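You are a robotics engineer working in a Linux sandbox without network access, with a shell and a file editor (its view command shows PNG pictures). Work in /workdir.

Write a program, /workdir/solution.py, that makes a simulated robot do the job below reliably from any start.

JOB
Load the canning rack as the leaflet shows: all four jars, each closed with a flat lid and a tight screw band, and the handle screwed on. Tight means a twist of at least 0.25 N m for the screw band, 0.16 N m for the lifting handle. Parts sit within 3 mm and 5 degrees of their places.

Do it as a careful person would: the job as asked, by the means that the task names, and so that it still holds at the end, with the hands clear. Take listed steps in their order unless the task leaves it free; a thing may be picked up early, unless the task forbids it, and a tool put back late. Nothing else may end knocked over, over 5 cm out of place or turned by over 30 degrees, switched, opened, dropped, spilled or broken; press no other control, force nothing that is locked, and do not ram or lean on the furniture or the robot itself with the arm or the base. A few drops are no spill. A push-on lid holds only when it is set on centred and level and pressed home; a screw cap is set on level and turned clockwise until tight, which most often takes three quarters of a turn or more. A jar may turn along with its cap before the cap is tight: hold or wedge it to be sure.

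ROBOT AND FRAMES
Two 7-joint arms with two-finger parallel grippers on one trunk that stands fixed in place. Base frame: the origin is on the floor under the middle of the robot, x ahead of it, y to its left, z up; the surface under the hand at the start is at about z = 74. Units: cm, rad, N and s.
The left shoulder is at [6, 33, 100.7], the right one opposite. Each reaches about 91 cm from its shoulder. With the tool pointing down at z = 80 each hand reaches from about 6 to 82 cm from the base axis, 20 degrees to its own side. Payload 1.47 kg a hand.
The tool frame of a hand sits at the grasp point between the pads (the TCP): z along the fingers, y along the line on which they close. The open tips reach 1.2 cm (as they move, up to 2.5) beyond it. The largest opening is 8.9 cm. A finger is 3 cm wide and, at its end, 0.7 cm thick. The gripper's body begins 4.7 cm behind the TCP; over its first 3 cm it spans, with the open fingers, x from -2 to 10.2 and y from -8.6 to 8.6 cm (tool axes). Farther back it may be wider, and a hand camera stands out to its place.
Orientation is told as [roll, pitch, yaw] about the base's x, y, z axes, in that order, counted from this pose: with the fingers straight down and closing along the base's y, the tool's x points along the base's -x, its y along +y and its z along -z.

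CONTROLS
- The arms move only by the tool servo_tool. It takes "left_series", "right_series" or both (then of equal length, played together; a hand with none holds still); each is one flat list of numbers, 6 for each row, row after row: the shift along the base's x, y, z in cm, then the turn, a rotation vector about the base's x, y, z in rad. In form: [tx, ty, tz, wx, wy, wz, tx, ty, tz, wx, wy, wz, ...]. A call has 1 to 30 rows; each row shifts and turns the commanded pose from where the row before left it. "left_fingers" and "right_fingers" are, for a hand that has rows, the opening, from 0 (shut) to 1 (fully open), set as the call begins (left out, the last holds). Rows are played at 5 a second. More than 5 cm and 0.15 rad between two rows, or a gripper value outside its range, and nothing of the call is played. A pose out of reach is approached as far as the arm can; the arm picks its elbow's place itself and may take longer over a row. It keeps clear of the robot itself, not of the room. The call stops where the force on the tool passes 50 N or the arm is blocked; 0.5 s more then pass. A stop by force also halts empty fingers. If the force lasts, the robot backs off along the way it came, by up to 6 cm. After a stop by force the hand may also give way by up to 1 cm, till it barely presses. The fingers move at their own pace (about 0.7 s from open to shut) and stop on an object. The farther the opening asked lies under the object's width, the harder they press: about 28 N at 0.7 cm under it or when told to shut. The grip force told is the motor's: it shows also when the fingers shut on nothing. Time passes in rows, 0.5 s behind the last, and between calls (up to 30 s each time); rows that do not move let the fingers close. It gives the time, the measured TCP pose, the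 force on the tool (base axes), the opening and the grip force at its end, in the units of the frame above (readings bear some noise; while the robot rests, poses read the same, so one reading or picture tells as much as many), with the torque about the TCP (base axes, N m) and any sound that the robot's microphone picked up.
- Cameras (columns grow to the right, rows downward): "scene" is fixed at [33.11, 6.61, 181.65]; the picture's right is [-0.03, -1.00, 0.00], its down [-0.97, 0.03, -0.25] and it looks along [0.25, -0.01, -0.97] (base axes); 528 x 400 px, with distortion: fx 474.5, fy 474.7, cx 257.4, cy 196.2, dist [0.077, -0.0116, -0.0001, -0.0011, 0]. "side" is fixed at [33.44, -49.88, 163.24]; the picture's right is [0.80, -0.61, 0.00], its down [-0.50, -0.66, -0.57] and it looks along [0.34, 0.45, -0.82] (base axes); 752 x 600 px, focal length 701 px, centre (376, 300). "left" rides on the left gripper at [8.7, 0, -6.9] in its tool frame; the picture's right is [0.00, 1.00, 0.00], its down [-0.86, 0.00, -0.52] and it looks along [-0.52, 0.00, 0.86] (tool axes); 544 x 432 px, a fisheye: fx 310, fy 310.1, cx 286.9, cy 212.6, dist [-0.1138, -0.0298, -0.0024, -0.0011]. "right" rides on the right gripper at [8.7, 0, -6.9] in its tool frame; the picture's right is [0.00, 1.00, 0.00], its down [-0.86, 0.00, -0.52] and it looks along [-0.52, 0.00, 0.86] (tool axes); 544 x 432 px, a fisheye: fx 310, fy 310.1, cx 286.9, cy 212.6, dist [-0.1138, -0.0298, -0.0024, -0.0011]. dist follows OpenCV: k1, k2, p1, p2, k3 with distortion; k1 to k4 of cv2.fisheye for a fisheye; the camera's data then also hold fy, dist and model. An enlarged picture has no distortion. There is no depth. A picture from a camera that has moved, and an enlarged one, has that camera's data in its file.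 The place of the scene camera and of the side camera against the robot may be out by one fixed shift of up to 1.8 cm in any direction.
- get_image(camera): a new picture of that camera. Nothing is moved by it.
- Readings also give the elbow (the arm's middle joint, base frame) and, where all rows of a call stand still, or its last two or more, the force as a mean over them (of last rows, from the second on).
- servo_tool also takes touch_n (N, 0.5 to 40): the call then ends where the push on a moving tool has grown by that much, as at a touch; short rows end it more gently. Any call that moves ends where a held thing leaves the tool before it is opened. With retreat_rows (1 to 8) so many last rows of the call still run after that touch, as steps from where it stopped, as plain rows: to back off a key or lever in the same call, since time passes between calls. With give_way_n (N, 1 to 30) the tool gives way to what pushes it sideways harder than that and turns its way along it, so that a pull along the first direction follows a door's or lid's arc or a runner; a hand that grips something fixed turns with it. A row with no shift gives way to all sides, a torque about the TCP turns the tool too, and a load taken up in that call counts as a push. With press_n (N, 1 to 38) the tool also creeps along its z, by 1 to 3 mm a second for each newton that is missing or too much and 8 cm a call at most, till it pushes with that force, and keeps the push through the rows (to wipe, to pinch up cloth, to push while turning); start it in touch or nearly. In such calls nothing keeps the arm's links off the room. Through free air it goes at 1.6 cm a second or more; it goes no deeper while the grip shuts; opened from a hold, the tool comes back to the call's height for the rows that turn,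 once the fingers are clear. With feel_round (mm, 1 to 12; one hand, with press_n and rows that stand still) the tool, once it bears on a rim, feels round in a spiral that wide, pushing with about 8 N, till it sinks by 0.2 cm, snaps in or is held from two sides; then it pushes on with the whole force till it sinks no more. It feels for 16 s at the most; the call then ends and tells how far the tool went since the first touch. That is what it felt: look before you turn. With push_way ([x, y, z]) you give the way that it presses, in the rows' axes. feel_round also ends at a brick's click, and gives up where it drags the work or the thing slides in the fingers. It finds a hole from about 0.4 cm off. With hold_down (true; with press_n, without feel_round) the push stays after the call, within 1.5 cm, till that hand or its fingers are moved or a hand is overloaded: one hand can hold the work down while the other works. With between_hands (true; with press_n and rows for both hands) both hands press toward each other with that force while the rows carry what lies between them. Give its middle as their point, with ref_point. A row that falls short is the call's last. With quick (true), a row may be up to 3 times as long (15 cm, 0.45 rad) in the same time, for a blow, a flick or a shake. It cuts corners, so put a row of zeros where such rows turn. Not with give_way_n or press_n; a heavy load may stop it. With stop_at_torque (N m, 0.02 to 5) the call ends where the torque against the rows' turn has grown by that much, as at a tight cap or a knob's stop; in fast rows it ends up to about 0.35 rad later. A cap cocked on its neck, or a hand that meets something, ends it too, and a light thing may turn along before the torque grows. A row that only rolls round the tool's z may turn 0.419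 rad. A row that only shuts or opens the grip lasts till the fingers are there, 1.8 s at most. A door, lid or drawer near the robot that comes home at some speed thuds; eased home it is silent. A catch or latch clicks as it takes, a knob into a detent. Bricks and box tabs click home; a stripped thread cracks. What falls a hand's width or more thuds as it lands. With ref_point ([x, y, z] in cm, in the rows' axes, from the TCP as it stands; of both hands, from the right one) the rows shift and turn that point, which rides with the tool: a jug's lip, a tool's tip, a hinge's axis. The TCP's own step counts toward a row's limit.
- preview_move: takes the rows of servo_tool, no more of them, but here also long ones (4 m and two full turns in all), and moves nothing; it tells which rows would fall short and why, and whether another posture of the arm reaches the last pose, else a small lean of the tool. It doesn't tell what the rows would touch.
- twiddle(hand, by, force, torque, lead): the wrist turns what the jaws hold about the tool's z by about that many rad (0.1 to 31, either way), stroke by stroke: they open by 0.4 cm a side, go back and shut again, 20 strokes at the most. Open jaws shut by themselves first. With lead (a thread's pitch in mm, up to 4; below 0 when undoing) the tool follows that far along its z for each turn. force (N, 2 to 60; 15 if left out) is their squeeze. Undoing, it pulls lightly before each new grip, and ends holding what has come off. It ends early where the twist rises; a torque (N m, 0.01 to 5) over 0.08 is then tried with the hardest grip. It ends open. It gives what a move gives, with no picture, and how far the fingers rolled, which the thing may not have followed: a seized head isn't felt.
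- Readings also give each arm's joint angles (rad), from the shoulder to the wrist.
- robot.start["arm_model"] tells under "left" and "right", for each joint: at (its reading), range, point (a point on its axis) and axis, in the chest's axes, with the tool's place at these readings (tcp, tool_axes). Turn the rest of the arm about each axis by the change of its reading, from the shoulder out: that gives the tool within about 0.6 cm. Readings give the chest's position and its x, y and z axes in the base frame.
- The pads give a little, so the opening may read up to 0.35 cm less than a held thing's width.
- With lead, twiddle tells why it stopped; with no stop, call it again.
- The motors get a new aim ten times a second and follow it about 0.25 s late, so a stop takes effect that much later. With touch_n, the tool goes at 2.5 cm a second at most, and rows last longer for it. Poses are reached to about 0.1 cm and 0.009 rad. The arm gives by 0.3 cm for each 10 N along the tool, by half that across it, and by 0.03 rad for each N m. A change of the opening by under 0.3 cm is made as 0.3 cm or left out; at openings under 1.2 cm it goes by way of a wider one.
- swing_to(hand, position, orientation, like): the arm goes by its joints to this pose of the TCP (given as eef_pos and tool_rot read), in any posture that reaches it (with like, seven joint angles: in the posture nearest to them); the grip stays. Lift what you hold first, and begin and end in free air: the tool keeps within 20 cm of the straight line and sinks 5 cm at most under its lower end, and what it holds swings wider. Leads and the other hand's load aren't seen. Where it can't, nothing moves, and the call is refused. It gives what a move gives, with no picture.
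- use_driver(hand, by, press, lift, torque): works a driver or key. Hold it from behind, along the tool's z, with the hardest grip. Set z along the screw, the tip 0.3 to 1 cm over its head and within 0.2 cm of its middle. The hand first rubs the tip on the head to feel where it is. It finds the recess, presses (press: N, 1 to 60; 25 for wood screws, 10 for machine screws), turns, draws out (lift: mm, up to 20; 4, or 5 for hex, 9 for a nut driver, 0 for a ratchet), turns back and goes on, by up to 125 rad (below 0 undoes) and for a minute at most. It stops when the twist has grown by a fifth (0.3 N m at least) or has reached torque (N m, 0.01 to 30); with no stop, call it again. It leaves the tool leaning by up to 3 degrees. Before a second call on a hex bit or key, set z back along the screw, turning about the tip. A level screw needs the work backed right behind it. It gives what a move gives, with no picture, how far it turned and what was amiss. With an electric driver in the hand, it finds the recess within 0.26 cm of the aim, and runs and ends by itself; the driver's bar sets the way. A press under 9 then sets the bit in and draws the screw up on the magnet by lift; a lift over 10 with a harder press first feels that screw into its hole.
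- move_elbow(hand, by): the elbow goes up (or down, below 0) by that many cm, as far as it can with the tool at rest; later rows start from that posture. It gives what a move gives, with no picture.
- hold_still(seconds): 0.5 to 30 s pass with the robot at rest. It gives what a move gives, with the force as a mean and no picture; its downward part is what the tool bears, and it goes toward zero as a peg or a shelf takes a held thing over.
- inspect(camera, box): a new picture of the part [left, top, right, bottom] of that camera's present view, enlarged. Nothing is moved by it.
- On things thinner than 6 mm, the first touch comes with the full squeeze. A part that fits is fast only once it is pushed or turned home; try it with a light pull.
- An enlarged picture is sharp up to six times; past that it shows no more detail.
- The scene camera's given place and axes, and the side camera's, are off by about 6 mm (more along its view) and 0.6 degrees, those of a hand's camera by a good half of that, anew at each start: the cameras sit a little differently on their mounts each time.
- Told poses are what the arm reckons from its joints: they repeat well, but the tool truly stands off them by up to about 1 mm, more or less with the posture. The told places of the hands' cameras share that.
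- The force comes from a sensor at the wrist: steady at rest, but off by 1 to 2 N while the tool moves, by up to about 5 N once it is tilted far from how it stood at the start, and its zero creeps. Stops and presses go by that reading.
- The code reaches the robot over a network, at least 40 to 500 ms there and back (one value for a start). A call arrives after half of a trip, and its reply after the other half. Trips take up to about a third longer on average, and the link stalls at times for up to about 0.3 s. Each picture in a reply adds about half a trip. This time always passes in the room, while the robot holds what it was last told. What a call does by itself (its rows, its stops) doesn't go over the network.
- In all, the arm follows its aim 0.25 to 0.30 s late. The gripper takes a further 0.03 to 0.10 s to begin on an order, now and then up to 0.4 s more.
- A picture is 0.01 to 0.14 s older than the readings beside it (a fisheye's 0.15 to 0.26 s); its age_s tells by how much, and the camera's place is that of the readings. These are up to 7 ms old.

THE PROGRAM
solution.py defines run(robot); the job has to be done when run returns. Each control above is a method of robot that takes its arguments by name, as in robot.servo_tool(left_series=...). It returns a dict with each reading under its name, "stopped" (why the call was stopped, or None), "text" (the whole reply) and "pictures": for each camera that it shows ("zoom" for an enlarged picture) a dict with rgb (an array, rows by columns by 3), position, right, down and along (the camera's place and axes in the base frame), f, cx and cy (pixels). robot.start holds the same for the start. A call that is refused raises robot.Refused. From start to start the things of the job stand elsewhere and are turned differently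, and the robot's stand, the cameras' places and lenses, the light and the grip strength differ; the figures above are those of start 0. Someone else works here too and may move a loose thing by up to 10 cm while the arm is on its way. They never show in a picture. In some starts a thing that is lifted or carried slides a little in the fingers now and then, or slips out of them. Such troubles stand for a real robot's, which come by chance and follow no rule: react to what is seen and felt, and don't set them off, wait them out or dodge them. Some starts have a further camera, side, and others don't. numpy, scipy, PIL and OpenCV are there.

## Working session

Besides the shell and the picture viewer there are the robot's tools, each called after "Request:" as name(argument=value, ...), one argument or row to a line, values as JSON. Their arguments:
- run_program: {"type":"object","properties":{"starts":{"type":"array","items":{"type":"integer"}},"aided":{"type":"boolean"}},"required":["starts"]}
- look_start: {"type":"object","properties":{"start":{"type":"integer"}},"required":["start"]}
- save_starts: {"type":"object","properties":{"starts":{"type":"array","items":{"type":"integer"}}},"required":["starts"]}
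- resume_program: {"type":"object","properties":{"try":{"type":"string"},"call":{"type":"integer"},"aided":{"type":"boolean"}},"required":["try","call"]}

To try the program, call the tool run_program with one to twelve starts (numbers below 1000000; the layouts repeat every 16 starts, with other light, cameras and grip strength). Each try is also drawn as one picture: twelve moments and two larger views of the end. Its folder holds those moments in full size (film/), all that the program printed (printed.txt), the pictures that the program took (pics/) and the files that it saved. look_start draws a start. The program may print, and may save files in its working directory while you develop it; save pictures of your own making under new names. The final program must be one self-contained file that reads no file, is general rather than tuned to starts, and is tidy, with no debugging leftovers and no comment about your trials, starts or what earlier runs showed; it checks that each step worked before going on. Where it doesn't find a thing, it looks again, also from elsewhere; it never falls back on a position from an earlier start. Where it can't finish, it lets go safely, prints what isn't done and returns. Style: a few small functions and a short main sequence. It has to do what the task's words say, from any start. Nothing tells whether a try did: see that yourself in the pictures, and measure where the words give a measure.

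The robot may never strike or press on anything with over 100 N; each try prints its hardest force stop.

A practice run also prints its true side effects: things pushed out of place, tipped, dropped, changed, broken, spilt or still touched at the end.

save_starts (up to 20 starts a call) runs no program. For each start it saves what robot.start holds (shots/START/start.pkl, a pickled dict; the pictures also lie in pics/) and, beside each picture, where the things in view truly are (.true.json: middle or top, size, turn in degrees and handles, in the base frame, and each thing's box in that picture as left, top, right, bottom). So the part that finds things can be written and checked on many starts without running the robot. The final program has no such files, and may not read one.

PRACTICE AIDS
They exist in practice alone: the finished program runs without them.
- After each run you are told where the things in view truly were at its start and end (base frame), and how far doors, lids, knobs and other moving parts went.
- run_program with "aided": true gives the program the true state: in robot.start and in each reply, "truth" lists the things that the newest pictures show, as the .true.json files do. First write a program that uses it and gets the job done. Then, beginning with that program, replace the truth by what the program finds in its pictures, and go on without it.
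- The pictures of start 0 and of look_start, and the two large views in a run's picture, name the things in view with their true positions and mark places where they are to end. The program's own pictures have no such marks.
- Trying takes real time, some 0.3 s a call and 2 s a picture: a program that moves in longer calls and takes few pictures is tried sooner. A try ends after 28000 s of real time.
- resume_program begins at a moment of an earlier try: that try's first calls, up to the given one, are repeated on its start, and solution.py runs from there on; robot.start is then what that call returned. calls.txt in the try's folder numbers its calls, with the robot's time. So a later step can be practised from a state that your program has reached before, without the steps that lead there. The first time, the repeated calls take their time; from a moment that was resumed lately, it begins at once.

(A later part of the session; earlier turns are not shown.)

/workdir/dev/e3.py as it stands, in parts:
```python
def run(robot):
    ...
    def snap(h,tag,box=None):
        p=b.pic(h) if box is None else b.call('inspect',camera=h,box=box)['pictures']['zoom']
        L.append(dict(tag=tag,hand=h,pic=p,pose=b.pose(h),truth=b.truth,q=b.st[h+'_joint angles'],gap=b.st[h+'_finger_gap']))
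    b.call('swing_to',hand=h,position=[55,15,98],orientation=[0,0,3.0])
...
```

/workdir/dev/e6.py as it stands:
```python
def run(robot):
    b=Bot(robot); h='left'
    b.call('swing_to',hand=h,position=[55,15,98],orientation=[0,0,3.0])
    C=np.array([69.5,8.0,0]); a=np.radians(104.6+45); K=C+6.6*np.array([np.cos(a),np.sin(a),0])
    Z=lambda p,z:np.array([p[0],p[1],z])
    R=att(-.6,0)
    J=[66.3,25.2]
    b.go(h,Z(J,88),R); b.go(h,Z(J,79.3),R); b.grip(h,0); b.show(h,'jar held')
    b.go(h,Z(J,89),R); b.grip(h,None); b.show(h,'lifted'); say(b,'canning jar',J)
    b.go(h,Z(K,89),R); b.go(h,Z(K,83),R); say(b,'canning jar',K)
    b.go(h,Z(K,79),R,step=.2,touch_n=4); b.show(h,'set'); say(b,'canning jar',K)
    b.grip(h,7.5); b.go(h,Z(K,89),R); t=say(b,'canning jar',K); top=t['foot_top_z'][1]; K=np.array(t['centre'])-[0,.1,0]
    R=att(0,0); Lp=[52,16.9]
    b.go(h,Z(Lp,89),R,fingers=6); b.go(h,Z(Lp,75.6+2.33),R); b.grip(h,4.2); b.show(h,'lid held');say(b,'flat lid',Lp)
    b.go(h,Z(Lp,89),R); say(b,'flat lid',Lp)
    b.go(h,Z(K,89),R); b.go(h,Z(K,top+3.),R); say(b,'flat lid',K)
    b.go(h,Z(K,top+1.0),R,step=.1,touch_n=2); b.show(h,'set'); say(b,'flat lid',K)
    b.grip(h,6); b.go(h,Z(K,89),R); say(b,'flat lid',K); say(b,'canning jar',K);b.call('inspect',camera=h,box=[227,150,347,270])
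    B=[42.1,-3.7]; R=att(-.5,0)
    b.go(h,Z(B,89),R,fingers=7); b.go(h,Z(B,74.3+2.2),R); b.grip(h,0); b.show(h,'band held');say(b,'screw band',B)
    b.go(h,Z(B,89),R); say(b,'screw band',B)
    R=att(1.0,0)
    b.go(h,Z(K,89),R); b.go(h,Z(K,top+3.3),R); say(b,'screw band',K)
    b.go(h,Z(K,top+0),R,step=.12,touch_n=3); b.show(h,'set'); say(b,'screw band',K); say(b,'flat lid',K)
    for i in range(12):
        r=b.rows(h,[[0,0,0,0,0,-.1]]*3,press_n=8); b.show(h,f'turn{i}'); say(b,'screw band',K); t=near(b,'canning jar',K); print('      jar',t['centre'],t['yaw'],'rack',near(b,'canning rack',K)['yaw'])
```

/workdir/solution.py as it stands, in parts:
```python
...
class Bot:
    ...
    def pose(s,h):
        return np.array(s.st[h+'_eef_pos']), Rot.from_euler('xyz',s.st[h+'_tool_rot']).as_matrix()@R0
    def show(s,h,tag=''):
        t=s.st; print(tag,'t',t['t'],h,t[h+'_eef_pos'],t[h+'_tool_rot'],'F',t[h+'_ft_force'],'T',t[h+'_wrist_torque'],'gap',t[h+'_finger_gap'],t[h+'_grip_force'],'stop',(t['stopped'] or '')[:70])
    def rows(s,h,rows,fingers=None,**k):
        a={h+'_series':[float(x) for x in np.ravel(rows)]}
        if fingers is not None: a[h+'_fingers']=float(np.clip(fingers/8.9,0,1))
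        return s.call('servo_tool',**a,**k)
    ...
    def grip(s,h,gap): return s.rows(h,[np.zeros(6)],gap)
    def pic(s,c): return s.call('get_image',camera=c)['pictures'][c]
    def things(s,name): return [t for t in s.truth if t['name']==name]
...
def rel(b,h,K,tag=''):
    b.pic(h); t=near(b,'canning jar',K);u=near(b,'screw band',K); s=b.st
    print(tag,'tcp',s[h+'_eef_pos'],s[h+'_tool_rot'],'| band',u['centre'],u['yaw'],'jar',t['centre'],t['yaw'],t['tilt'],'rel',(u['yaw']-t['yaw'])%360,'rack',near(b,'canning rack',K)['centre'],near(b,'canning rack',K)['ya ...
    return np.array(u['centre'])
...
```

```bash
cd /workdir && cat > dev/m1.py <<'E'
import numpy as np, cv2, pickle, time
from collections import namedtuple
from scipy.spatial.transform import Rotation as Rot
np.set_printoptions(precision=2, suppress=True, linewidth=200)

TABLE = 74.0
PLATE = TABLE + 0.9
JAR_TOP = PLATE + 6.6
TRAVEL = TABLE + 13.5
LEAN = 0.45
UP = np.array([0.0, 0.0, 1.0])
STILL = [0.0] * 6
HOME = np.diag([-1.0, 1.0, -1.0])

Part = namedtuple("Part", "name width height bite wide tight")
JAR = Part("canning jar", 5.55, 6.6, 2.9, 7.4, 0.0)
LID = Part("flat lid", 4.45, 0.4, -0.55, 6.0, 4.15)
BAND = Part("screw band", 5.3, 1.4, 0.2, 7.0, 0.0)
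KNOB = Part("lifting handle", 3.0, 13.3, 10.4, 5.0, 0.0)


class Trouble(Exception):
    pass


def turn(axis, angle):
    return Rot.from_rotvec(np.asarray(axis, float) * angle).as_matrix()


def way(heading):
    return np.array([np.cos(heading), np.sin(heading), 0.0])


def bearing(v):
    return np.arctan2(v[1], v[0])


def apart(a, b):
    return np.hypot(a[0] - b[0], a[1] - b[1])


def at(p, z):
    return np.array([p[0], p[1], z])


def attitude(heading, lean):
    return turn(UP, heading) @ turn([0, 1, 0], -lean) @ np.diag([1.0, -1.0, -1.0])


def grasp_pose(part, base, heading, lean):
    tip = np.interp(part.width, [3, 4.5, 5.4, 7], [2.45, 2.33, 2.2, 1.85])
    ahead = 1.5 * np.cos(lean) - tip * np.sin(lean) - 0.4
    z = max(base[2] + part.bite, TABLE + 0.15) + tip * np.cos(lean) + 1.5 * np.sin(lean)
    return at(base, z) + ahead * way(heading), attitude(heading, lean)


class Hand:
    def __init__(self, robot, name):
        self.robot, self.name = robot, name
        self.side = 1 if name == "left" else -1
        self.shoulder = np.add(robot.start["chest position"], robot.start["arm_model"][name]["point"][1]) if 'arm_model' in robot.start else np.array([6,33*self.side,100.7])
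        self.parked = False
        self.read(robot.start)

    def read(self, reply):
        get = lambda key: np.array(reply[f"{self.name}_{key}"])
        self.p, self.R = get("eef_pos"), Rot.from_euler("xyz", get("tool_rot")).as_matrix() @ HOME
        self.gap, self.force, self.torque = float(get("finger_gap")), get("ft_force"), get("wrist_torque")
        self.stopped = reply["stopped"]
        self.q = get("joint angles"); self.reply = reply

    def outward(self, p):
        return bearing(np.subtract(p[:2], self.shoulder[:2]))

    def slack(self, p, R):
        arm = p - 24.7 * R[:, 2] - self.shoulder
        along = arm @ R[:, 2]
        return 64.9 - np.hypot(along, np.linalg.norm(arm - along * R[:, 2]) - 7.6)

    def play(self, rows, gap=None, **how):
        if gap is not None:
            how[self.name + "_fingers"] = float(gap) / 8.9
        for first in range(0, len(rows), 30):
            how[self.name + "_series"] = np.ravel(rows[first:first + 30]).astype(float).tolist()
            self.read(self.robot.servo_tool(**how))
            if self.stopped:
                break
        return not self.stopped

    def rows(self, poses, step=4.0):
        rows, (p, R) = [], (self.p, self.R)
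        for p1, R1 in poses:
            row = np.r_[p1 - p, Rot.from_matrix(R1 @ R.T).as_rotvec()]
            count = int(np.ceil(max(np.linalg.norm(row[:3]) / step, np.linalg.norm(row[3:]) / 0.14, 1e-6)))
            rows += [row / count] * count
            p, R = p1, R1
        return rows

    def move(self, *poses, step=4.0, **how):
        return self.play(self.rows(poses, step) + [STILL], **how)

    def swing(self, p, R, roll=0.0):
        like = [-self.side * self.outward(p), 0.0, 0.0, 1.7, 0.0, 1.2, self.side * roll]
        self.read(self.robot.swing_to(hand=self.name, position=p.tolist(), like=[float(q) for q in like],
                                      orientation=Rot.from_matrix(R @ HOME).as_euler("xyz").tolist()))

    def travel(self, p, R, **how):
        if not self.other.parked:
            self.other.park()
        self.parked = False
        z = max(self.floor, min(self.p[2], p[2]))
        if not self.move((at(self.p, max(z, self.p[2])), self.R), (at(p, max(z, p[2])), R), (p, R), **how):
            raise Trouble("the way was blocked")

    def park(self):
        if self.p[2] < TABLE + 22:
            self.move((at(self.p, max(self.floor, self.p[2])), self.R), (at(self.p - 8 * way(self.outward(self.p)), TABLE + 24), self.R))
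        self.swing(np.array([45.0, 36.0 * self.side, TABLE + 30]), attitude(0, LEAN))
        self.parked = True

    def lower(self, depth, touch=3.0):
        return not self.play([[0, 0, -0.2, 0, 0, 0]] * int(np.ceil(depth / 0.2)), touch_n=touch)

    def look(self):
        return self.robot.get_image(camera=self.name)["pictures"][self.name]


def lean_for(hand, part, *bases):
    for lean in (LEAN, 0.55, 0.65, 0.8):
        poses = [grasp_pose(part, base, hand.outward(base), lean) for base in bases]
        if all(hand.slack(at(p, z), R) > 0.6 for p, R in poses for z in (p[2], max(TRAVEL, p[2] + 3))):
            return lean
    return None


def segment_distance(p, a, b):
    p, a, b = (np.asarray(v)[..., :2] for v in (p, a, b))
    t = np.clip((p - a) @ (b - a) / max((b - a) @ (b - a), 1e-9), 0, 1)
    return np.linalg.norm(p - a - t[..., None] * (b - a), axis=-1)


class Job:
    def __init__(self, robot):
        self.hands = Hand(robot, "left"), Hand(robot, "right")
        for hand, other in (self.hands, self.hands[::-1]):
            hand.other, hand.floor = other, TRAVEL
        self.loose = {}
        self.filled = []

    def cup(self, i, z=PLATE):
        return at(self.rack + 6.55 * way(self.yaw + np.pi / 4 + i * np.pi / 2), z)

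    def nearest_hand(self, p):
        return min(self.hands, key=lambda hand: apart(hand.shoulder, p))

    def heading_for(self, hand, part, base, lean):
        others = [(p, kind.width / 2) for kind in self.loose for p in self.loose[kind] if apart(p, base) > 2 and p[2] + kind.height > base[2] + part.bite]
        def merit(heading):
            p, R = grasp_pose(part, base, heading, lean)
            if min(hand.slack(p, R), hand.slack(at(p, max(TRAVEL, p[2])), R)) < 0.5:
                return -9
            fingers = [p + s * R[:, 1] * (part.wide / 2 + 0.6) for s in (1, -1)]
            room = min([apart(f, q) - r for f in fingers for q, r in others] + [3.0])
            return room - 0.3 * abs(heading - hand.outward(base))
        return max(hand.outward(base) + np.array([0, .25, -.25, .5, -.5, .75, -.75]), key=merit)

    def pick(self, hand, part, base, lean):
        """Grip the part; returns where its base is in the tool frame, or None."""
        for _ in range(4):
            heading = self.heading_for(hand, part, base, lean)
            p, R = grasp_pose(part, base, heading, lean)
            hand.travel(at(p, max(TRAVEL, p[2] + 6)), R, gap=part.wide)
            seen = self.find(hand.look(), part, base)
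            if seen is None:
                return None
            shift, base[:] = apart(seen, base), seen
            if shift < 2.5:
                break
        p, R = grasp_pose(part, base, heading, lean)
        clear = base[2] + part.height + 3.5
        hand.move((at(p, max(clear, p[2] + 1)), R))
        if hand.move((p, R), touch_n=8, step=0.5):
            hand.play([STILL], gap=part.tight)
            if abs(hand.gap - part.width) < 0.45:
                return hand.R.T @ (base - hand.p)
        print('pick failed', hand.stopped, hand.gap)
        hand.play([STILL], gap=part.wide)
        return None

    def carry(self, hand, part, hold, goal, lean, height):
        R = attitude(hand.outward(goal), lean)
        lift = max(height, goal[2]) - (hand.p + hand.R @ hold)[2]
        hand.move((hand.p + lift * UP, hand.R), (at(goal, max(height, goal[2])) - R @ hold, R), (goal - R @ hold, R), step=3.0)
        return abs(hand.gap - part.width) < 0.45

    def let_go(self, hand, part):
        hand.play([STILL], gap=part.width + 1.2)
        hand.move((at(hand.p, max(hand.p[2] + 6, TRAVEL)), hand.R), gap=part.wide)

    def free_spot(self, start, giver, taker, room=9.0):
        grid = np.mgrid[34:78:2.0, -44:45:2.0].reshape(2, -1).T
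        gaps = [np.linalg.norm(grid - self.rack[:2], axis=1) - 10, segment_distance(grid, *self.stand) - 1]
        gaps += [np.linalg.norm(grid - p[:2], axis=1) - 2 for kind in self.loose for p in self.loose[kind] if p is not start]
        reach = [np.linalg.norm(grid - hand.shoulder[:2], axis=1) for hand in (giver, taker)]
        cost = np.linalg.norm(grid - start[:2], axis=1) + 30 * (np.maximum(room - np.min(gaps, 0), 0)
               + np.maximum(np.max(reach, 0) - 76, 0) + np.maximum(52 - reach[0], 0))
        return at(grid[cost.argmin()], TABLE)

    def carry_height(self, part, start, goal):
        jars = [p for p in self.loose[JAR] if p is not start] + [self.cup(i) for i in self.filled if apart(self.cup(i), goal) > 2]
        if any(segment_distance(p, start, goal) < 7.5 for p in jars):
            return JAR_TOP + 2.0
        return TABLE + 3.7

    def fit(self, part, goal, seat, over):
        """Bring one loose part to goal() and set it down there; returns the hand."""
        for _ in range(6):
            base = min(self.loose[part], key=lambda p: apart(p, goal()))
            able = [hand for hand in self.hands if lean_for(hand, part, base, goal())]
            if not able:
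                giver, taker = self.nearest_hand(base), self.nearest_hand(goal())
                spot = self.free_spot(base, giver, taker)
                lean = lean_for(giver, part, base, spot) or 0.8
                print('relay', base, spot, lean)
                hold = self.pick(giver, part, base, lean)
                if hold is not None and self.carry(giver, part, hold, spot + UP, lean, self.carry_height(part, base, spot)):
                    giver.lower(1.6)
                    self.let_go(giver, part)
                    base[:] = spot
                continue
            hand = min(able, key=lambda h: max(apart(h.shoulder, base), apart(h.shoulder, goal())))
            lean = lean_for(hand, part, base, goal())
            print(part.name, hand.name, base, goal(), lean)
            hold = self.pick(hand, part, base, lean)
            if hold is None:
                continue
            if not self.carry(hand, part, hold, at(goal(), over), lean, self.carry_height(part, base, goal())):
                print('LOST', hand.stopped); raise Trouble('lost')
            for attempt in range(4):
                picture = hand.look()
                self.find_rack(picture)
                held = self.find_held(picture, part, hand.p + hand.R @ hold)
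                print('  slide', held - (hand.p + hand.R @ hold), 'q', hand.q)
                hold = hand.R.T @ (held - hand.p)
                hand.move((hand.p + at(goal(), over) - held, hand.R))
                hand.lower(over - seat + 0.6)
                left = (hand.p + hand.R @ hold)[2] - seat
                print('  left', left, hand.force, hand.stopped)
                if left < 0.6:
                    break
                hand.move((hand.p + (over - seat - left) * UP, hand.R))
            self.let_go(hand, part)
            self.loose[part] = [p for p in self.loose[part] if p is not base]
            print('  result', self.find(hand.look(), part, goal()) - goal(), self.last)
            return hand
        raise Trouble(f"{part.name} not placed")

    def stroke(self, hand, part, base, half=0.7, press=10.0, limit=0.14):
        heading = hand.outward(base)
        hand.move(grasp_pose(part, base, heading + half, LEAN), gap=part.width + 1.3)
        hand.play([STILL], gap=0)
        z0 = hand.p[2]
        count = int(np.ceil(2 * half / 0.14))
        hand.play([STILL] * 3 + [[0, 0, 0, 0, 0, -2 * half / count]] * count, press_n=press, push_way=[0, 0, -1], stop_at_torque=limit)
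        print('  stroke', hand.gap, hand.p, hand.p[2] - z0, hand.force, hand.torque, hand.q, hand.stopped)
        hand.play([STILL], gap=part.width + 1.3)

    def thread(self, hand, i):
        base = self.cup(i, PLATE + 5.5)
        p, R = grasp_pose(BAND, base, hand.outward(base), LEAN)
        hand.travel(at(p, p[2] + 6), R, gap=BAND.wide)
        base = at(self.find(hand.look(), BAND, base), base[2])
        hand.move((at(base, p[2] + 3), attitude(hand.outward(base) + 0.7, LEAN)))
        for _ in range(7):
            self.stroke(hand, BAND, base)
            self.note(hand, base)
        self.let_go(hand, BAND)
E
cat > dev/aid.py <<'E'

class Spy:
    def __init__(s, robot):
        s.r = robot; s.start = robot.start; s.Refused = robot.Refused; s.truth = robot.start.get('truth'); s.n = 0; s.log = []; s.state = dict(robot.start)
    def __getattr__(s, name):
        def f(**k):
            r = getattr(s.r, name)(**k); s.n += 1; s.state.update(r)
            extra = [x for x in ('reach', 'heard', 'sound', 'thud', 'click', 'crack') if x in r['text']]
            if extra: print('   !!', s.n, name, r['text'][-250:].replace('\n', ' | '))
            if r.get('truth'): s.truth = r['truth']
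            for p in r.get('pictures', {}).values():
                p['truth'] = r.get('truth'); p['n'] = s.n; p['cam'] = k.get('camera')
                p['state'] = {a: b for a, b in s.state.items() if a.startswith(('left', 'right'))}
                s.log.append(p)
            return r
        return f
def trues(T, name): return [t for t in T if t['name'] == name]
def base_of(t, part): return np.array(t['centre']) - UP * part.height / 2
class Aided(Job):
    def __init__(s, robot):
        s.spy = Spy(robot); super().__init__(s.spy)
    def tag(s, picture, what, *a): picture.setdefault('use', []).append((what,) + a)
    def find(s, picture, part, guess):
        s.tag(picture, 'find', part.name, np.array(guess))
        c = trues(picture['truth'], part.name)
        if not c: return None
        s.last = min(c, key=lambda t: apart(t['centre'], guess)); s.last = {k: s.last[k] for k in ('centre', 'tilt', 'yaw')}
        return base_of(s.last, part)
    def find_held(s, picture, part, guess):
        s.tag(picture, 'held', part.name, np.array(guess))
        c = trues(picture['truth'], part.name)
        t = min(c, key=lambda t: np.linalg.norm(base_of(t, part) - guess)); print('  held tilt', t['tilt'])
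        return base_of(t, part)
    def find_rack(s, picture):
        s.tag(picture, 'rack')
        t = trues(picture['truth'], 'canning rack')[0]; s.rack = at(t['centre'], PLATE); s.yaw = np.radians(t['yaw'])
    def note(s, hand, base):
        if not s.verbose: return
        T = hand.look()['truth']; j = min(trues(T, 'canning jar'), key=lambda t: apart(t['centre'], base)); b = min(trues(T, 'screw band'), key=lambda t: apart(t['centre'], base)); r = trues(T, 'canning rack')[0]
        print('     band', b['centre'], b['tilt'], 'jar', j['centre'], j['yaw'], j['tilt'], 'rel', (b['yaw'] - j['yaw']) % 360, 'rack', r['centre'], r['yaw'], 'call', s.spy.n)
    verbose = False
    def survey(s):
        T = {}
        pics = [s.spy.get_image(camera='scene')['pictures']['scene']] + [h.look() for h in s.hands]
        for p in pics:
            s.tag(p, 'survey')
            for t in p['truth']: T[t['name'], tuple(t['centre'])] = t
        T = list(T.values()); s.find_rack({'truth': T})
        for part in (JAR, LID, BAND): s.loose[part] = [base_of(t, part) for t in trues(T, part.name) if apart(t['centre'], s.rack) > 10]
        t = trues(T, 'lid stand')[0]; d = 16 * way(np.radians(t['yaw'])); s.stand = t['centre'] + d, t['centre'] - d
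        s.T = T
    def save(s):
        for p in s.spy.log:
            p['rgb'] = cv2.imencode('.png', p['rgb'])[1]
        pickle.dump(s.spy.log, open('log.pkl', 'wb'))
E
cat > dev/r1.py <<'E'

def run(robot):
    job = Aided(robot); job.verbose = True
    try:
        for h in job.hands: h.park(); print(h.p, h.q)
        job.survey()
        order = sorted(range(4), key=lambda i: -apart(job.cup(i), np.mean(job.loose[JAR], 0)))
        for i in order:
            job.fit(JAR, lambda: job.cup(i), PLATE, PLATE + 2.8); job.filled.append(i)
        print('CALL', job.spy.n)
        for i in order[::-1]:
            job.fit(LID, lambda: job.cup(i, JAR_TOP - 0.2), JAR_TOP - 0.2, JAR_TOP + 1.5)
        print('CALL', job.spy.n)
        for i in order:
            job.fit(BAND, lambda: job.cup(i, JAR_TOP - 0.5), JAR_TOP - 0.5, JAR_TOP + 1.5)
            print('CALL', job.spy.n)
            job.thread(job.nearest_hand(job.cup(i)), i)
            print('CALL', job.spy.n)
    finally:
        job.save()
E
cat dev/m1.py dev/aid.py dev/r1.py > solution.py
```

```text
(no output)
```

Request:
run_program(
  starts=[0],
  aided=true,
)

```text
start 0: the program ran to its end; ended at 629 s after 363 calls; force stops 0; side effects: none; picture: runs/015_start0/film.png
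truly, at the start (base frame, cm): canning rack middle [69.5, 8.1, 75.4], turned 105.0 degrees; canning jar middle [70.3, 33.3, 77.3], turned -16.0 degrees; flat lid middle [52.0, 17.0, 76.2], turned -90.0 degrees; canning jar middle [66.4, 25.3, 77.3], turned -177.0 degrees; flat lid middle [52.0, 9.0, 76.2], turned -90.0 degrees; canning jar middle [79.8, 46.5, 77.3], turned 151.0 degrees; flat lid middle [52.0, 1.0, 76.2], turned -90.0 degrees; canning jar middle [86.8, 34.0, 77.3], turned 166.0 degrees; flat lid middle [52.0, -7.0, 76.2], turned -90.0 degrees; screw band middle [61.1, -14.5, 74.7], turned -176.0 degrees; screw band middle [80.7, -21.1, 74.7], turned -177.0 degrees; screw band middle [42.1, -3.6, 74.7], turned 98.0 degrees; screw band middle [51.7, -17.6, 74.7], turned 9.0 degrees; lifting handle middle [63.0, -36.6, 75.7], turned 157.0 degrees; lid stand middle [52.0, 5.0, 75.0], turned -90.0 degrees
truly, at the end (base frame, cm): canning rack middle [70.4, 7.4, 75.4], turned 140.0 degrees; canning jar middle [77.0, 8.0, 78.2], turned 3.0 degrees; flat lid middle [73.0, 18.8, 74.2], turned -110.0 degrees; canning jar middle [71.3, 0.1, 78.9], turned -142.0 degrees; flat lid middle [59.9, 6.8, 80.8], turned 41.0 degrees; canning jar middle [70.4, 14.6, 78.9], turned -111.0 degrees; flat lid middle [77.7, 8.2, 81.6], turned -43.0 degrees; canning jar middle [62.6, 6.9, 78.9], turned -86.0 degrees; flat lid middle [72.1, -1.2, 81.9], turned -3.0 degrees; screw band middle [72.0, -1.1, 81.6], turned 178.0 degrees; screw band middle [70.4, 8.2, 75.6], turned -40.0 degrees; screw band middle [60.2, 6.8, 80.7], turned 163.0 degrees; screw band middle [55.7, 18.1, 75.7], turned -92.0 degrees; lifting handle middle [63.0, -36.6, 75.7], turned 157.0 degrees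; lid stand middle [52.0, 5.0, 75.0], turned -90.0 degrees; leaflet middle [96.5, -2.3, 87.3], turned -88.0 degrees
now lies on the row's line, as far along as the tool got
  held tilt 2
  slide [-0.05 -0.05  0.02] q [-0.04  0.62  0.37  1.73 -0.46  0.41  0.3 ]
  left 1.6801527234496234 [ 0.2 -0.5  0.6] stopped in row 5 (left hand): the force on the tool changed by as much as was asked; the commanded pose now lies on the row's line, as far along as the tool got
  result [-0.4 -6.7 -6.1] {'centre': [70.8, 6.5, 75.6], 'tilt': 180, 'yaw': -22.0}
CALL 323
  stroke 0.0 [71.09  6.18 78.87] -4.439999999999998 [ 0.3 -0.7  0.1] [-0.01  0.01 -0.03] [-0.27  1.03  0.79  1.48 -0.53  0.57 -0.55] stopped in row 13 (left hand): the torque grew by the amount asked; the commanded pose is now the measured one
     band [70.4, 6.1, 75.6] 180 jar [69.8, -0.1, 78.2] 68.0 0 rel 267.0 rack [70.7, 6.6, 75.4] 127.0 call 331
  stroke 0.0 [70.88  6.53 79.12] -4.1499999999999915 [-4.5  1.4  9.3] [ 0.1   0.36 -0.03] [-0.26  1.    0.77  1.5  -0.52  0.56 -0.56] None
     band [70.2, 6.1, 75.6] 180 jar [69.6, -0.1, 78.2] 21.0 0 rel 315.0 rack [70.5, 6.6, 75.4] 128.0 call 336
  stroke 0.0 [70.66  6.74 79.12] -2.769999999999996 [0.5 0.4 0. ] [-0.07  0.03 -0.07] [-0.22  0.94  0.7   1.56 -0.51  0.48 -0.43] stopped in row 13 (left hand): the torque grew by the amount asked; the commanded pose is now the measured one
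     band [70.1, 6.2, 75.6] 180 jar [77.3, 5.7, 78.4] 81.0 4 rel 254.0 rack [70.4, 6.7, 75.4] 127.0 call 341
  stroke 0.0 [70.91  6.43 79.16] -3.9200000000000017 [-1.6 -0.3  8.4] [-0.02  0.07 -0.02] [-0.26  0.99  0.76  1.51 -0.48  0.55 -0.57] None
     band [70.0, 6.1, 75.6] 180 jar [77.3, 5.9, 78.6] 74.0 10 rel 260.0 rack [70.4, 6.6, 75.4] 127.0 call 346
  stroke 0.0 [70.88  6.76 79.08] -3.019999999999996 [-0.5 -1.1  9.4] [0.15 0.31 0.09] [-0.24  0.98  0.73  1.5  -0.46  0.55 -0.58] None
     band [70.0, 6.2, 75.6] 180 jar [69.6, 0.0, 78.2] -120.0 0 rel 94.0 rack [70.3, 6.7, 75.4] 128.0 call 351
  stroke 0.0 [70.36  6.54 78.56] -3.219999999999999 [ 0.5  0.5 -0.3] [-0.08  0.   -0.08] [-0.15  0.89  0.59  1.6  -0.46  0.41 -0.3 ] stopped in row 13 (left hand): the torque grew by the amount asked; the commanded pose is now the measured one
     band [69.4, 8.0, 75.6] 180 jar [76.1, 8.5, 78.5] 48.0 7 rel 275.0 rack [69.3, 7.4, 75.4] 142.0 call 356
  stroke 0.0 [70.96  6.71 78.07] -5.050000000000011 [-4.6  3.2  8.8] [-0.01  0.04  0.04] [-0.23  1.    0.72  1.5  -0.45  0.53 -0.6 ] None
     band [70.4, 8.2, 75.6] 180 jar [71.3, 0.1, 78.9] -142.0 26 rel 102.0 rack [70.3, 7.4, 75.4] 140.0 call 361
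CALL 363
```

```bash
cd /workdir; d=$(ls -d runs/* | tail -1); cat $d/printed.txt | cut -c1-220
```

```text
[ 45.05  36.01 103.99] [-0.72 -0.74  0.51  2.52  0.58  0.9  -0.52]
[ 44.99 -36.02 103.98] [-0.81 -0.78  0.58  2.52  0.66  0.94 -0.59]
canning jar left [66.4 25.3 74. ] [66.23  2.43 74.9 ] 0.45
  held tilt 0
  slide [0.12 0.31 0.06] q [-2.29 -0.65  2.73  1.76  0.58  0.37 -0.4 ]
  left 1.6705231804070308 [ 0.   0.  -2.2] stopped in row 8 (left hand): the force on the tool changed by as much as was asked; the commanded pose now lies on the row's line, as far along as the tool got
  held tilt 0
  slide [ 0.08 -0.06 -0.12] q [-2.27 -0.66  2.72  1.75  0.59  0.38 -0.4 ]
  left 5.776804286483639e-06 [ 0.   0.1 -1.8] stopped in row 17 (left hand): the force on the tool changed by as much as was asked; the commanded pose now lies on the row's line, as far along as the tool got
  result [ 0.07 -0.03  0.  ] {'centre': [66.3, 2.4, 78.2], 'tilt': 0, 'yaw': 149.0}
canning jar left [70.3 33.3 74. ] [75.17  4.83 74.9 ] 0.45
  held tilt 1
  slide [0.01 0.13 0.03] q [-2.34 -0.93  2.56  1.34  0.74  0.6  -0.41]
  left 0.029896540830236518 [-0.6  0.1 -0.4] stopped in row 17 (left hand): the force on the tool changed by as much as was asked; the commanded pose now lies on the row's line, as far along as the tool got
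  result [ 0.13 -0.03  0.  ] {'centre': [75.3, 4.8, 78.2], 'tilt': 0, 'yaw': -38.0}
canning jar left [86.8 34.  74. ] [63.83 11.38 74.9 ] 0.45
  held tilt 0
  slide [-0.03  0.19  0.02] q [-2.18 -0.55  2.54  1.99  0.83  0.32 -0.59]
  left 1.6796754541849452 [-0.2 -0.4 -1.9] stopped in row 8 (left hand): the force on the tool changed by as much as was asked; the commanded pose now lies on the row's line, as far along as the tool got
  held tilt 0
  slide [ 0.1   0.04 -0.04] q [-2.17 -0.55  2.53  1.99  0.83  0.33 -0.59]
  left -0.020283202442684 [ 0.1  0.  -2.1] stopped in row 17 (left hand): the force on the tool changed by as much as was asked; the commanded pose now lies on the row's line, as far along as the tool got
  result [-0.03 -0.07  0.  ] {'centre': [63.8, 11.3, 78.2], 'tilt': 0, 'yaw': 147.0}
canning jar left [79.8 46.5 74. ] [72.77 13.77 74.9 ] 0.45
  held tilt 0
  slide [ 0.07  0.18 -0.04] q [-2.32 -0.79  2.5   1.63  0.84  0.51 -0.53]
  left -0.03999999999999204 [-0.2  0.  -0.7] stopped in row 17 (left hand): the force on the tool changed by as much as was asked; the commanded pose now lies on the row's line, as far along as the tool got
  result [ 0.03 -0.07  0.  ] {'centre': [72.8, 13.7, 78.2], 'tilt': 0, 'yaw': 126.0}
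CALL 61
flat lid left [52. 17. 76.] [72.77 13.77 81.3 ] 0.45
  held tilt 1
  slide [0.11 0.21 0.06] q [-2.24 -0.81  2.37  1.62  0.92  0.58 -0.56]
  left 0.5604395527044801 [-0.1 -0.3  0.8] stopped in row 9 (left hand): the force on the tool changed by as much as was asked; the commanded pose now lies on the row's line, as far along as the tool got
  result [0.03 0.03 0.  ] {'centre': [72.8, 13.8, 81.5], 'tilt': 0, 'yaw': -72.0}
flat lid left [52.  9. 76.] [63.83 11.38 81.3 ] 0.45
  held tilt 1
  slide [0.25 0.25 0.07] q [-2.   -0.59  2.32  1.97  0.95  0.44 -0.67]
  left 0.5900000000000034 [ 0.   0.1 -0.2] stopped in row 8 (left hand): the force on the tool changed by as much as was asked; the commanded pose now lies on the row's line, as far along as the tool got
  result [-0.03  0.03  0.  ] {'centre': [63.8, 11.4, 81.5], 'tilt': 0, 'yaw': -69.0}
flat lid left [52.  1. 76.] [75.17  4.83 81.3 ] 0.45
  held tilt 1
  slide [0.15 0.19 0.08] q [-2.24 -0.97  2.38  1.32  0.9   0.7  -0.46]
  left 0.4200000000000017 [-0.2 -0.1  0.3] stopped in row 10 (left hand): the force on the tool changed by as much as was asked; the commanded pose now lies on the row's line, as far along as the tool got
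  result [ 0.03 -0.03  0.  ] {'centre': [75.2, 4.8, 81.5], 'tilt': 0, 'yaw': -79.0}
flat lid left [52. -7. 76.] [66.23  2.43 81.3 ] 0.45
  held tilt 0
  slide [0.15 0.14 0.02] q [-2.   -0.75  2.36  1.71  0.93  0.55 -0.59]
  left 0.4299999999999926 [-0.6  0.   0.6] stopped in row 10 (left hand): the force on the tool changed by as much as was asked; the commanded pose now lies on the row's line, as far along as the tool got
  result [-0.03 -0.03  0.  ] {'centre': [66.2, 2.4, 81.5], 'tilt': 0, 'yaw': -78.0}
CALL 109
screw band right [ 61.1 -14.5  74. ] [66.23  2.43 81.  ] 0.45
  held tilt 0
  slide [ 0.1  -0.03 -0.05] q [-2.05 -0.76  2.46  1.61  0.81  0.56 -0.5 ]
  left -0.039767266951486135 [ 0.2 -1.2 -0.6] stopped in row 12 (right hand): the force on the tool changed by as much as was asked; the commanded pose now lies on the row's line, as far along as the tool got
  result [-0.03 -0.03  0.  ] {'centre': [66.2, 2.4, 81.7], 'tilt': 0, 'yaw': -163.0}
CALL 123
  stroke 5.33 [66.19  2.05 83.02] -0.18999999999999773 [-3.7 -2.3 10.3] [-0.09  0.23  0.02] [-2.44 -0.7   2.77  1.6   0.89  0.71 -1.37] None
     band [66.2, 2.5, 81.6] 0 jar [66.2, 2.5, 78.2] 150.0 0 rel 328.0 rack [69.5, 8.1, 75.4] 105.0 call 133
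  stroke 5.28 [66.12  2.11 82.37] -0.19999999999998863 [-0.9 -6.7  9. ] [-0.1   0.15  0.01] [-2.36 -0.73  2.67  1.59  0.97  0.74 -1.4 ] None
     band [66.1, 2.5, 81.5] 0 jar [66.1, 2.5, 78.2] 149.0 0 rel 248.0 rack [69.5, 8.1, 75.4] 105.0 call 138
  stroke 5.25 [66.19  2.34 82.53] -0.21999999999999886 [-2.3 -7.6  9.5] [-0.19  0.05  0.03] [-2.33 -0.75  2.62  1.59  1.01  0.77 -1.41] None
     band [66.1, 2.7, 81.4] 0 jar [66.1, 2.7, 78.2] 153.0 0 rel 174.0 rack [69.5, 8.3, 75.4] 104.0 call 143
  stroke 5.33 [66.13  2.32 82.55] -0.1700000000000017 [-3.8 -7.   9.5] [-0.17  0.14  0.04] [-2.29 -0.76  2.56  1.59  1.05  0.79 -1.43] None
     band [66.1, 2.8, 81.4] 0 jar [66.1, 2.8, 78.2] 171.0 0 rel 96.0 rack [69.5, 8.3, 75.4] 104.0 call 148
  stroke 5.25 [66.44  2.97 82.36] -0.23999999999999488 [-3.6 -2.5  9.4] [-0.04  0.    0.05] [-2.27 -0.78  2.52  1.58  1.08  0.81 -1.45] None
     band [66.3, 3.6, 81.3] 0 jar [66.3, 3.6, 78.2] 136.0 0 rel 80.0 rack [70.0, 9.1, 75.4] 101.0 call 153
  stroke 5.33 [66.32  3.02 82.43] -0.2599999999999909 [-4.6  4.7  9.8] [-0.01  0.16  0.01] [-2.24 -0.79  2.48  1.58  1.1   0.84 -1.45] None
     band [66.3, 3.4, 81.2] 0 jar [66.3, 3.4, 78.2] 141.0 0 rel 0.0 rack [70.0, 9.0, 75.4] 101.0 call 158
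  stroke 5.28 [66.43  2.7  82.18] -0.4399999999999977 [-0.8  0.9  0. ] [-0.03  0.01 -0.02] [-2.21 -0.81  2.44  1.59  1.15  0.83 -1.46] stopped in row 13 (left hand): the torque grew by the amount asked; the commanded pos
     band [66.8, 2.5, 81.2] 0 jar [66.8, 2.5, 78.2] 124.0 0 rel 315.0 rack [70.1, 8.4, 75.4] 104.0 call 163
CALL 165
screw band right [ 80.7 -21.1  74. ] [75.17  4.83 81.  ] 0.45
  held tilt 1
  slide [ 0.07 -0.09  0.02] q [ 0.14  1.09  0.69  1.02 -0.81  0.79  0.35]
  left 0.6700000000000017 [ 0.4 -1.   0. ] stopped in row 10 (right hand): the force on the tool changed by as much as was asked; the commanded pose now lies on the row's line, as far along as the tool got
  held tilt 1
  slide [-0.04  0.08  0.06] q [ 0.17  1.12  0.69  0.95 -0.79  0.82  0.32]
  left 0.730129791799456 [ 0.3 -1.   0.1] stopped in row 9 (right hand): the force on the tool changed by as much as was asked; the commanded pose now lies on the row's line, as far along as the tool got
  held tilt 1
  slide [ 0.04  0.   -0.05] q [ 0.17  1.11  0.68  0.96 -0.78  0.81  0.32]
  left 0.6801643005178875 [ 0.7 -0.8 -0.1] stopped in row 10 (right hand): the force on the tool changed by as much as was asked; the commanded pose now lies on the row's line, as far along as the tool got
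  held tilt 1
  slide [-0.01  0.03 -0.02] q [ 0.17  1.11  0.67  0.96 -0.77  0.81  0.31]
  left 0.6601082391948836 [ 0.4 -0.9  0.1] stopped in row 10 (right hand): the force on the tool changed by as much as was asked; the commanded pose now lies on the row's line, as far along as the tool got
  result [-5.11  0.87 -4.3 ] {'centre': [70.6, 5.9, 77.4], 'tilt': 125, 'yaw': -45.0}
CALL 192
  stroke 0.0 [70.73  6.08 78.9 ] -4.3799999999999955 [1.1 2.1 4.2] [-0.07  0.02 -0.03] [-0.37  1.14  0.97  1.46 -0.81  0.67 -0.41] None
     band [69.1, 6.5, 78.0] 168 jar [75.7, 4.2, 78.2] -55.0 0 rel 24.0 rack [69.9, 7.7, 75.4] 104.0 call 202
  stroke 0.0 [70.29  5.46 77.97] -4.75 [ 0.2 -0.9  3.6] [ 0.1  -0.07 -0.04] [-0.33  1.12  0.93  1.48 -0.79  0.63 -0.41] None
     band [69.7, 6.3, 75.7] 178 jar [75.6, 4.2, 78.2] -58.0 0 rel 39.0 rack [69.3, 6.6, 75.4] 115.0 call 207
  stroke 0.0 [70.75  6.09 78.28] -4.909999999999997 [-0.1  1.1  4.6] [-0.01 -0.01 -0.1 ] [-0.35  1.11  0.92  1.48 -0.75  0.61 -0.45] None
     band [69.7, 5.9, 75.6] 180 jar [76.0, 4.3, 78.5] -80.0 8 rel 71.0 rack [69.4, 6.6, 75.4] 115.0 call 212
  stroke 0.0 [70.62  6.11 79.2 ] -3.5900000000000034 [-0.1 -0.1  0.2] [ 0.   -0.02 -0.02] [-0.33  1.07  0.89  1.49 -0.69  0.62 -0.45] None
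     band [70.5, 5.8, 75.6] 180 jar [69.2, -0.3, 78.2] 123.0 0 rel 234.0 rack [70.3, 6.3, 75.4] 124.0 call 217
  stroke 0.0 [70.67  5.79 79.19] -4.170000000000002 [-3.5  1.3  8.9] [-0.01  0.06 -0.01] [-0.32  1.07  0.88  1.49 -0.68  0.6  -0.46] None
     band [70.1, 5.5, 75.6] 180 jar [69.4, -0.4, 78.2] 121.0 0 rel 238.0 rack [70.6, 6.2, 75.4] 125.0 call 222
  stroke 0.0 [70.79  5.57 78.14] -4.3700000000000045 [ 3.  -4.4  7.9] [-0.11 -0.01 -0.02] [-0.3   1.08  0.85  1.48 -0.67  0.58 -0.47] None
     band [69.6, 6.0, 75.7] 178 jar [76.9, 5.8, 78.3] -168.0 3 rel 143.0 rack [70.0, 6.5, 75.4] 129.0 call 227
  stroke 0.0 [70.55  5.88 78.94] -3.4399999999999977 [ 2.4 -4.3  4.1] [-0.17 -0.03 -0.03] [-0.3   1.05  0.85  1.48 -0.63  0.61 -0.5 ] None
     band [70.8, 6.4, 75.6] 180 jar [69.7, -0.2, 78.2] 56.0 0 rel 283.0 rack [70.4, 6.5, 75.4] 129.0 call 232
CALL 234
screw band left [42.1 -3.6 74. ] [64.49 11.77 81.  ] 0.45
  held tilt 0
  slide [ 0.09  0.18 -0.06] q [-0.23  0.49  0.58  1.99 -0.66  0.35  0.47]
  left 0.8498479192137864 [ 0.1 -0.1  0.6] stopped in row 9 (left hand): the force on the tool changed by as much as was asked; the commanded pose now lies on the row's line, as far along as the tool got
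  held tilt 0
  slide [0.03 0.06 0.09] q [-0.09  0.51  0.53  1.93 -0.69  0.38  0.58]
  left 0.9299140646116939 [ 0.1 -0.4  0.5] stopped in row 8 (left hand): the force on the tool changed by as much as was asked; the commanded pose now lies on the row's line, as far along as the tool got
  held tilt 0
  slide [-0.04 -0.07  0.  ] q [-0.09  0.51  0.53  1.93 -0.69  0.38  0.58]
  left 0.8599999999999994 [ 0.3 -0.2 -0.1] stopped in row 9 (left hand): the force on the tool changed by as much as was asked; the commanded pose now lies on the row's line, as far along as the tool got
  held tilt 0
  slide [ 0.02  0.05 -0.07] q [-0.08  0.51  0.53  1.93 -0.68  0.38  0.58]
  left -0.019429775509223646 [0.5 0.  0. ] stopped in row 13 (left hand): the force on the tool changed by as much as was asked; the commanded pose now lies on the row's line, as far along as the tool got
  result [0.01 0.02 0.  ] {'centre': [63.9, 7.2, 81.7], 'tilt': 0, 'yaw': 125.0}
CALL 258
  stroke 5.35 [63.92  7.02 83.15] -0.11999999999999034 [-2.  -0.4  9.2] [ 0.04  0.14 -0.01] [-0.5   0.84  0.97  1.83 -0.64  0.51 -0.43] None
     band [63.9, 7.3, 81.6] 0 jar [63.9, 7.3, 78.2] 135.0 0 rel 270.0 rack [70.4, 6.5, 75.4] 129.0 call 266
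  stroke 5.28 [63.81  7.07 82.46] -0.21000000000000796 [-1.5 -2.9  9.4] [ 0.    0.08 -0.02] [-0.48  0.84  0.94  1.83 -0.62  0.5  -0.44] None
     band [63.8, 7.4, 81.5] 0 jar [63.8, 7.4, 78.2] 133.0 0 rel 194.0 rack [70.4, 6.6, 75.4] 129.0 call 271
  stroke 5.33 [63.9   7.09 82.57] -0.14000000000000057 [-2.1 -4.2  9.6] [0.02 0.   0.03] [-0.47  0.83  0.93  1.83 -0.58  0.51 -0.47] None
     band [63.8, 7.4, 81.4] 0 jar [63.8, 7.4, 78.2] 129.0 0 rel 118.0 rack [70.4, 6.6, 75.4] 129.0 call 276
  stroke 5.28 [63.88  7.08 82.47] -0.25 [-1.5 -5.7  9.8] [-0.08  0.05  0.02] [-0.44  0.81  0.9   1.84 -0.54  0.48 -0.48] None
     band [63.8, 7.4, 81.4] 0 jar [63.8, 7.4, 78.2] 129.0 0 rel 41.0 rack [70.4, 6.6, 75.4] 129.0 call 281
  stroke 5.33 [63.88  7.2  82.59] -0.14999999999999147 [-1.6 -4.7  9.7] [ 0.    0.07 -0.01] [-0.43  0.79  0.88  1.84 -0.49  0.49 -0.53] None
     band [63.8, 7.5, 81.3] 0 jar [63.8, 7.5, 78.2] 128.0 0 rel 321.0 rack [70.4, 6.6, 75.4] 129.0 call 286
  stroke 5.28 [63.87  7.16 82.47] -0.18000000000000682 [-0.9 -5.1  9.4] [-0.01  0.05  0.04] [-0.42  0.78  0.86  1.85 -0.46  0.46 -0.54] None
     band [63.8, 7.5, 81.2] 0 jar [63.8, 7.5, 78.2] 118.0 0 rel 255.0 rack [70.4, 6.7, 75.4] 128.0 call 291
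  stroke 5.33 [63.88  7.28 82.54] -0.0899999999999892 [-1.2 -3.9  8.8] [-0.02 -0.02  0.07] [-0.4   0.76  0.83  1.84 -0.41  0.47 -0.57] None
     band [63.8, 7.6, 81.2] 0 jar [63.8, 7.6, 78.2] 38.0 0 rel 255.0 rack [70.4, 6.7, 75.4] 128.0 call 296
CALL 298
screw band left [ 51.7 -17.6  74. ] [71.08 13.01 81.  ] 0.45
  held tilt 0
  slide [0.15 0.14 0.02] q [-0.04  0.61  0.37  1.74 -0.46  0.41  0.31]
  left 1.6198609968087823 [-0.2  0.1  0.6] stopped in row 5 (left hand): the force on the tool changed by as much as was asked; the commanded pose now lies on the row's line, as far along as the tool got
  held tilt 0
  slide [-0.01  0.   -0.03] q [-0.04  0.6   0.37  1.75 -0.46  0.4   0.3 ]
  left 1.3102114372245097 [ 0.2 -0.1  0.3] stopped in row 6 (left hand): the force on the tool changed by as much as was asked; the commanded pose now lies on the row's line, as far along as the tool got
  held tilt 2
  slide [-0.23  0.1   0.31] q [-0.04  0.61  0.37  1.74 -0.45  0.41  0.3 ]
  left 1.6905100718905857 [ 0.3 -0.1  0.2] stopped in row 4 (left hand): the force on the tool changed by as much as was asked; the commanded pose now lies on the row's line, as far along as the tool got
  held tilt 2
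  slide [-0.05 -0.05  0.02] q [-0.04  0.62  0.37  1.73 -0.46  0.41  0.3 ]
  left 1.6801527234496234 [ 0.2 -0.5  0.6] stopped in row 5 (left hand): the force on the tool changed by as much as was asked; the commanded pose now lies on the row's line, as far along as the tool got
  result [-0.4 -6.7 -6.1] {'centre': [70.8, 6.5, 75.6], 'tilt': 180, 'yaw': -22.0}
CALL 323
  stroke 0.0 [71.09  6.18 78.87] -4.439999999999998 [ 0.3 -0.7  0.1] [-0.01  0.01 -0.03] [-0.27  1.03  0.79  1.48 -0.53  0.57 -0.55] stopped in row 13 (left hand): the torque grew by the amount asked; the commanded pose 
     band [70.4, 6.1, 75.6] 180 jar [69.8, -0.1, 78.2] 68.0 0 rel 267.0 rack [70.7, 6.6, 75.4] 127.0 call 331
  stroke 0.0 [70.88  6.53 79.12] -4.1499999999999915 [-4.5  1.4  9.3] [ 0.1   0.36 -0.03] [-0.26  1.    0.77  1.5  -0.52  0.56 -0.56] None
     band [70.2, 6.1, 75.6] 180 jar [69.6, -0.1, 78.2] 21.0 0 rel 315.0 rack [70.5, 6.6, 75.4] 128.0 call 336
  stroke 0.0 [70.66  6.74 79.12] -2.769999999999996 [0.5 0.4 0. ] [-0.07  0.03 -0.07] [-0.22  0.94  0.7   1.56 -0.51  0.48 -0.43] stopped in row 13 (left hand): the torque grew by the amount asked; the commanded pose is 
     band [70.1, 6.2, 75.6] 180 jar [77.3, 5.7, 78.4] 81.0 4 rel 254.0 rack [70.4, 6.7, 75.4] 127.0 call 341
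  stroke 0.0 [70.91  6.43 79.16] -3.9200000000000017 [-1.6 -0.3  8.4] [-0.02  0.07 -0.02] [-0.26  0.99  0.76  1.51 -0.48  0.55 -0.57] None
     band [70.0, 6.1, 75.6] 180 jar [77.3, 5.9, 78.6] 74.0 10 rel 260.0 rack [70.4, 6.6, 75.4] 127.0 call 346
  stroke 0.0 [70.88  6.76 79.08] -3.019999999999996 [-0.5 -1.1  9.4] [0.15 0.31 0.09] [-0.24  0.98  0.73  1.5  -0.46  0.55 -0.58] None
     band [70.0, 6.2, 75.6] 180 jar [69.6, 0.0, 78.2] -120.0 0 rel 94.0 rack [70.3, 6.7, 75.4] 128.0 call 351
  stroke 0.0 [70.36  6.54 78.56] -3.219999999999999 [ 0.5  0.5 -0.3] [-0.08  0.   -0.08] [-0.15  0.89  0.59  1.6  -0.46  0.41 -0.3 ] stopped in row 13 (left hand): the torque grew by the amount asked; the commanded pose 
     band [69.4, 8.0, 75.6] 180 jar [76.1, 8.5, 78.5] 48.0 7 rel 275.0 rack [69.3, 7.4, 75.4] 142.0 call 356
  stroke 0.0 [70.96  6.71 78.07] -5.050000000000011 [-4.6  3.2  8.8] [-0.01  0.04  0.04] [-0.23  1.    0.72  1.5  -0.45  0.53 -0.6 ] None
     band [70.4, 8.2, 75.6] 180 jar [71.3, 0.1, 78.9] -142.0 26 rel 102.0 rack [70.3, 7.4, 75.4] 140.0 call 361
CALL 363
```

```bash
cd /workdir && cat > dev/r2.py <<'E'

def state(job, hand, base, tag=''):
    T = hand.look()['truth']; j = min(trues(T, 'canning jar'), key=lambda t: apart(t['centre'], base)); b = min(trues(T, 'screw band'), key=lambda t: apart(t['centre'], base)); r = trues(T, 'canning rack')[0]
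    print(tag, 'band', b['centre'], b['tilt'], 'jar', j['centre'], j['yaw'], j['tilt'], 'rel', (b['yaw'] - j['yaw']) % 360, 'rack', r['centre'], r['yaw'], r['tilt'], 'call', job.spy.n)
    return at(b['centre'], PLATE + 5.5)
def run(robot):
    job = Aided(robot); hand = job.hands[0]; hand.other.parked = True
    base = np.array([66.8, 2.5, PLATE + 5.5])
    for phi, side, P, sign in [(.26, 1, 12., 1), (.26, 1, 12., -1), (.30, -1, 12., 1), (.30, -1, 12., -1), (.22, -1, 12., 1)]:
        base = state(job, hand, base, f'== {phi} {side} {P} {sign}') - [0.05, 0.17, 0]
        head = hand.outward(base) + 0.35 * sign
        p, R = grasp_pose(BAND, base, head, LEAN)
        hand.move((p + 3 * UP, R), (p, R), gap=6.6); print('at', hand.p - p, hand.force, hand.torque)
        hand.play([STILL], gap=0); print('shut', hand.p - p, hand.force, hand.torque)
        kw = dict(press_n=P, push_way=[0, 0, -1])
        v = side * way(head - 0.35 * sign + np.pi / 2); pivot = at(base, PLATE + 1.2) + 2.65 * v; ax = np.cross(UP, v)
        hand.play([STILL] * 4 + [np.r_[0, 0, 0, ax * phi / 8]] * 8 + [STILL] * 2, ref_point=(pivot - hand.p).tolist(), **kw)
        axis = turn(ax, phi) @ UP
        print('lean', hand.p - p, hand.force, hand.torque, hand.torque @ ax, hand.torque @ axis, hand.gap); state(job, hand, base)
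        out = []
        for i in range(12):
            hand.play([np.r_[0, 0, 0, -sign * axis * .035]] * 2 + [STILL] * 2, **kw)
            out.append(hand.torque @ axis)
            if sign > 0 and out[-1] > .5: break
            if sign < 0 and i >= 2: break
        print('twist', np.array(out), hand.force, hand.torque @ ax, hand.p - p); state(job, hand, base)
        hand.play([np.r_[0, 0, 0, sign * axis * .02]] + [np.r_[0, 0, 0, -ax * phi / 6]] * 6 + [STILL] * 3, ref_point=(pivot - hand.p).tolist(), **kw)
        print('back', hand.p - p, hand.force, hand.torque)
        hand.play([STILL], gap=6.6); print('open', hand.p - p, hand.force)
        hand.move((hand.p + 3 * UP, hand.R)); print('up', hand.p - p, hand.force)
    state(job, hand, base)
E
cat dev/m1.py dev/aid.py dev/r2.py > solution.py
```

```text
(no output)
```

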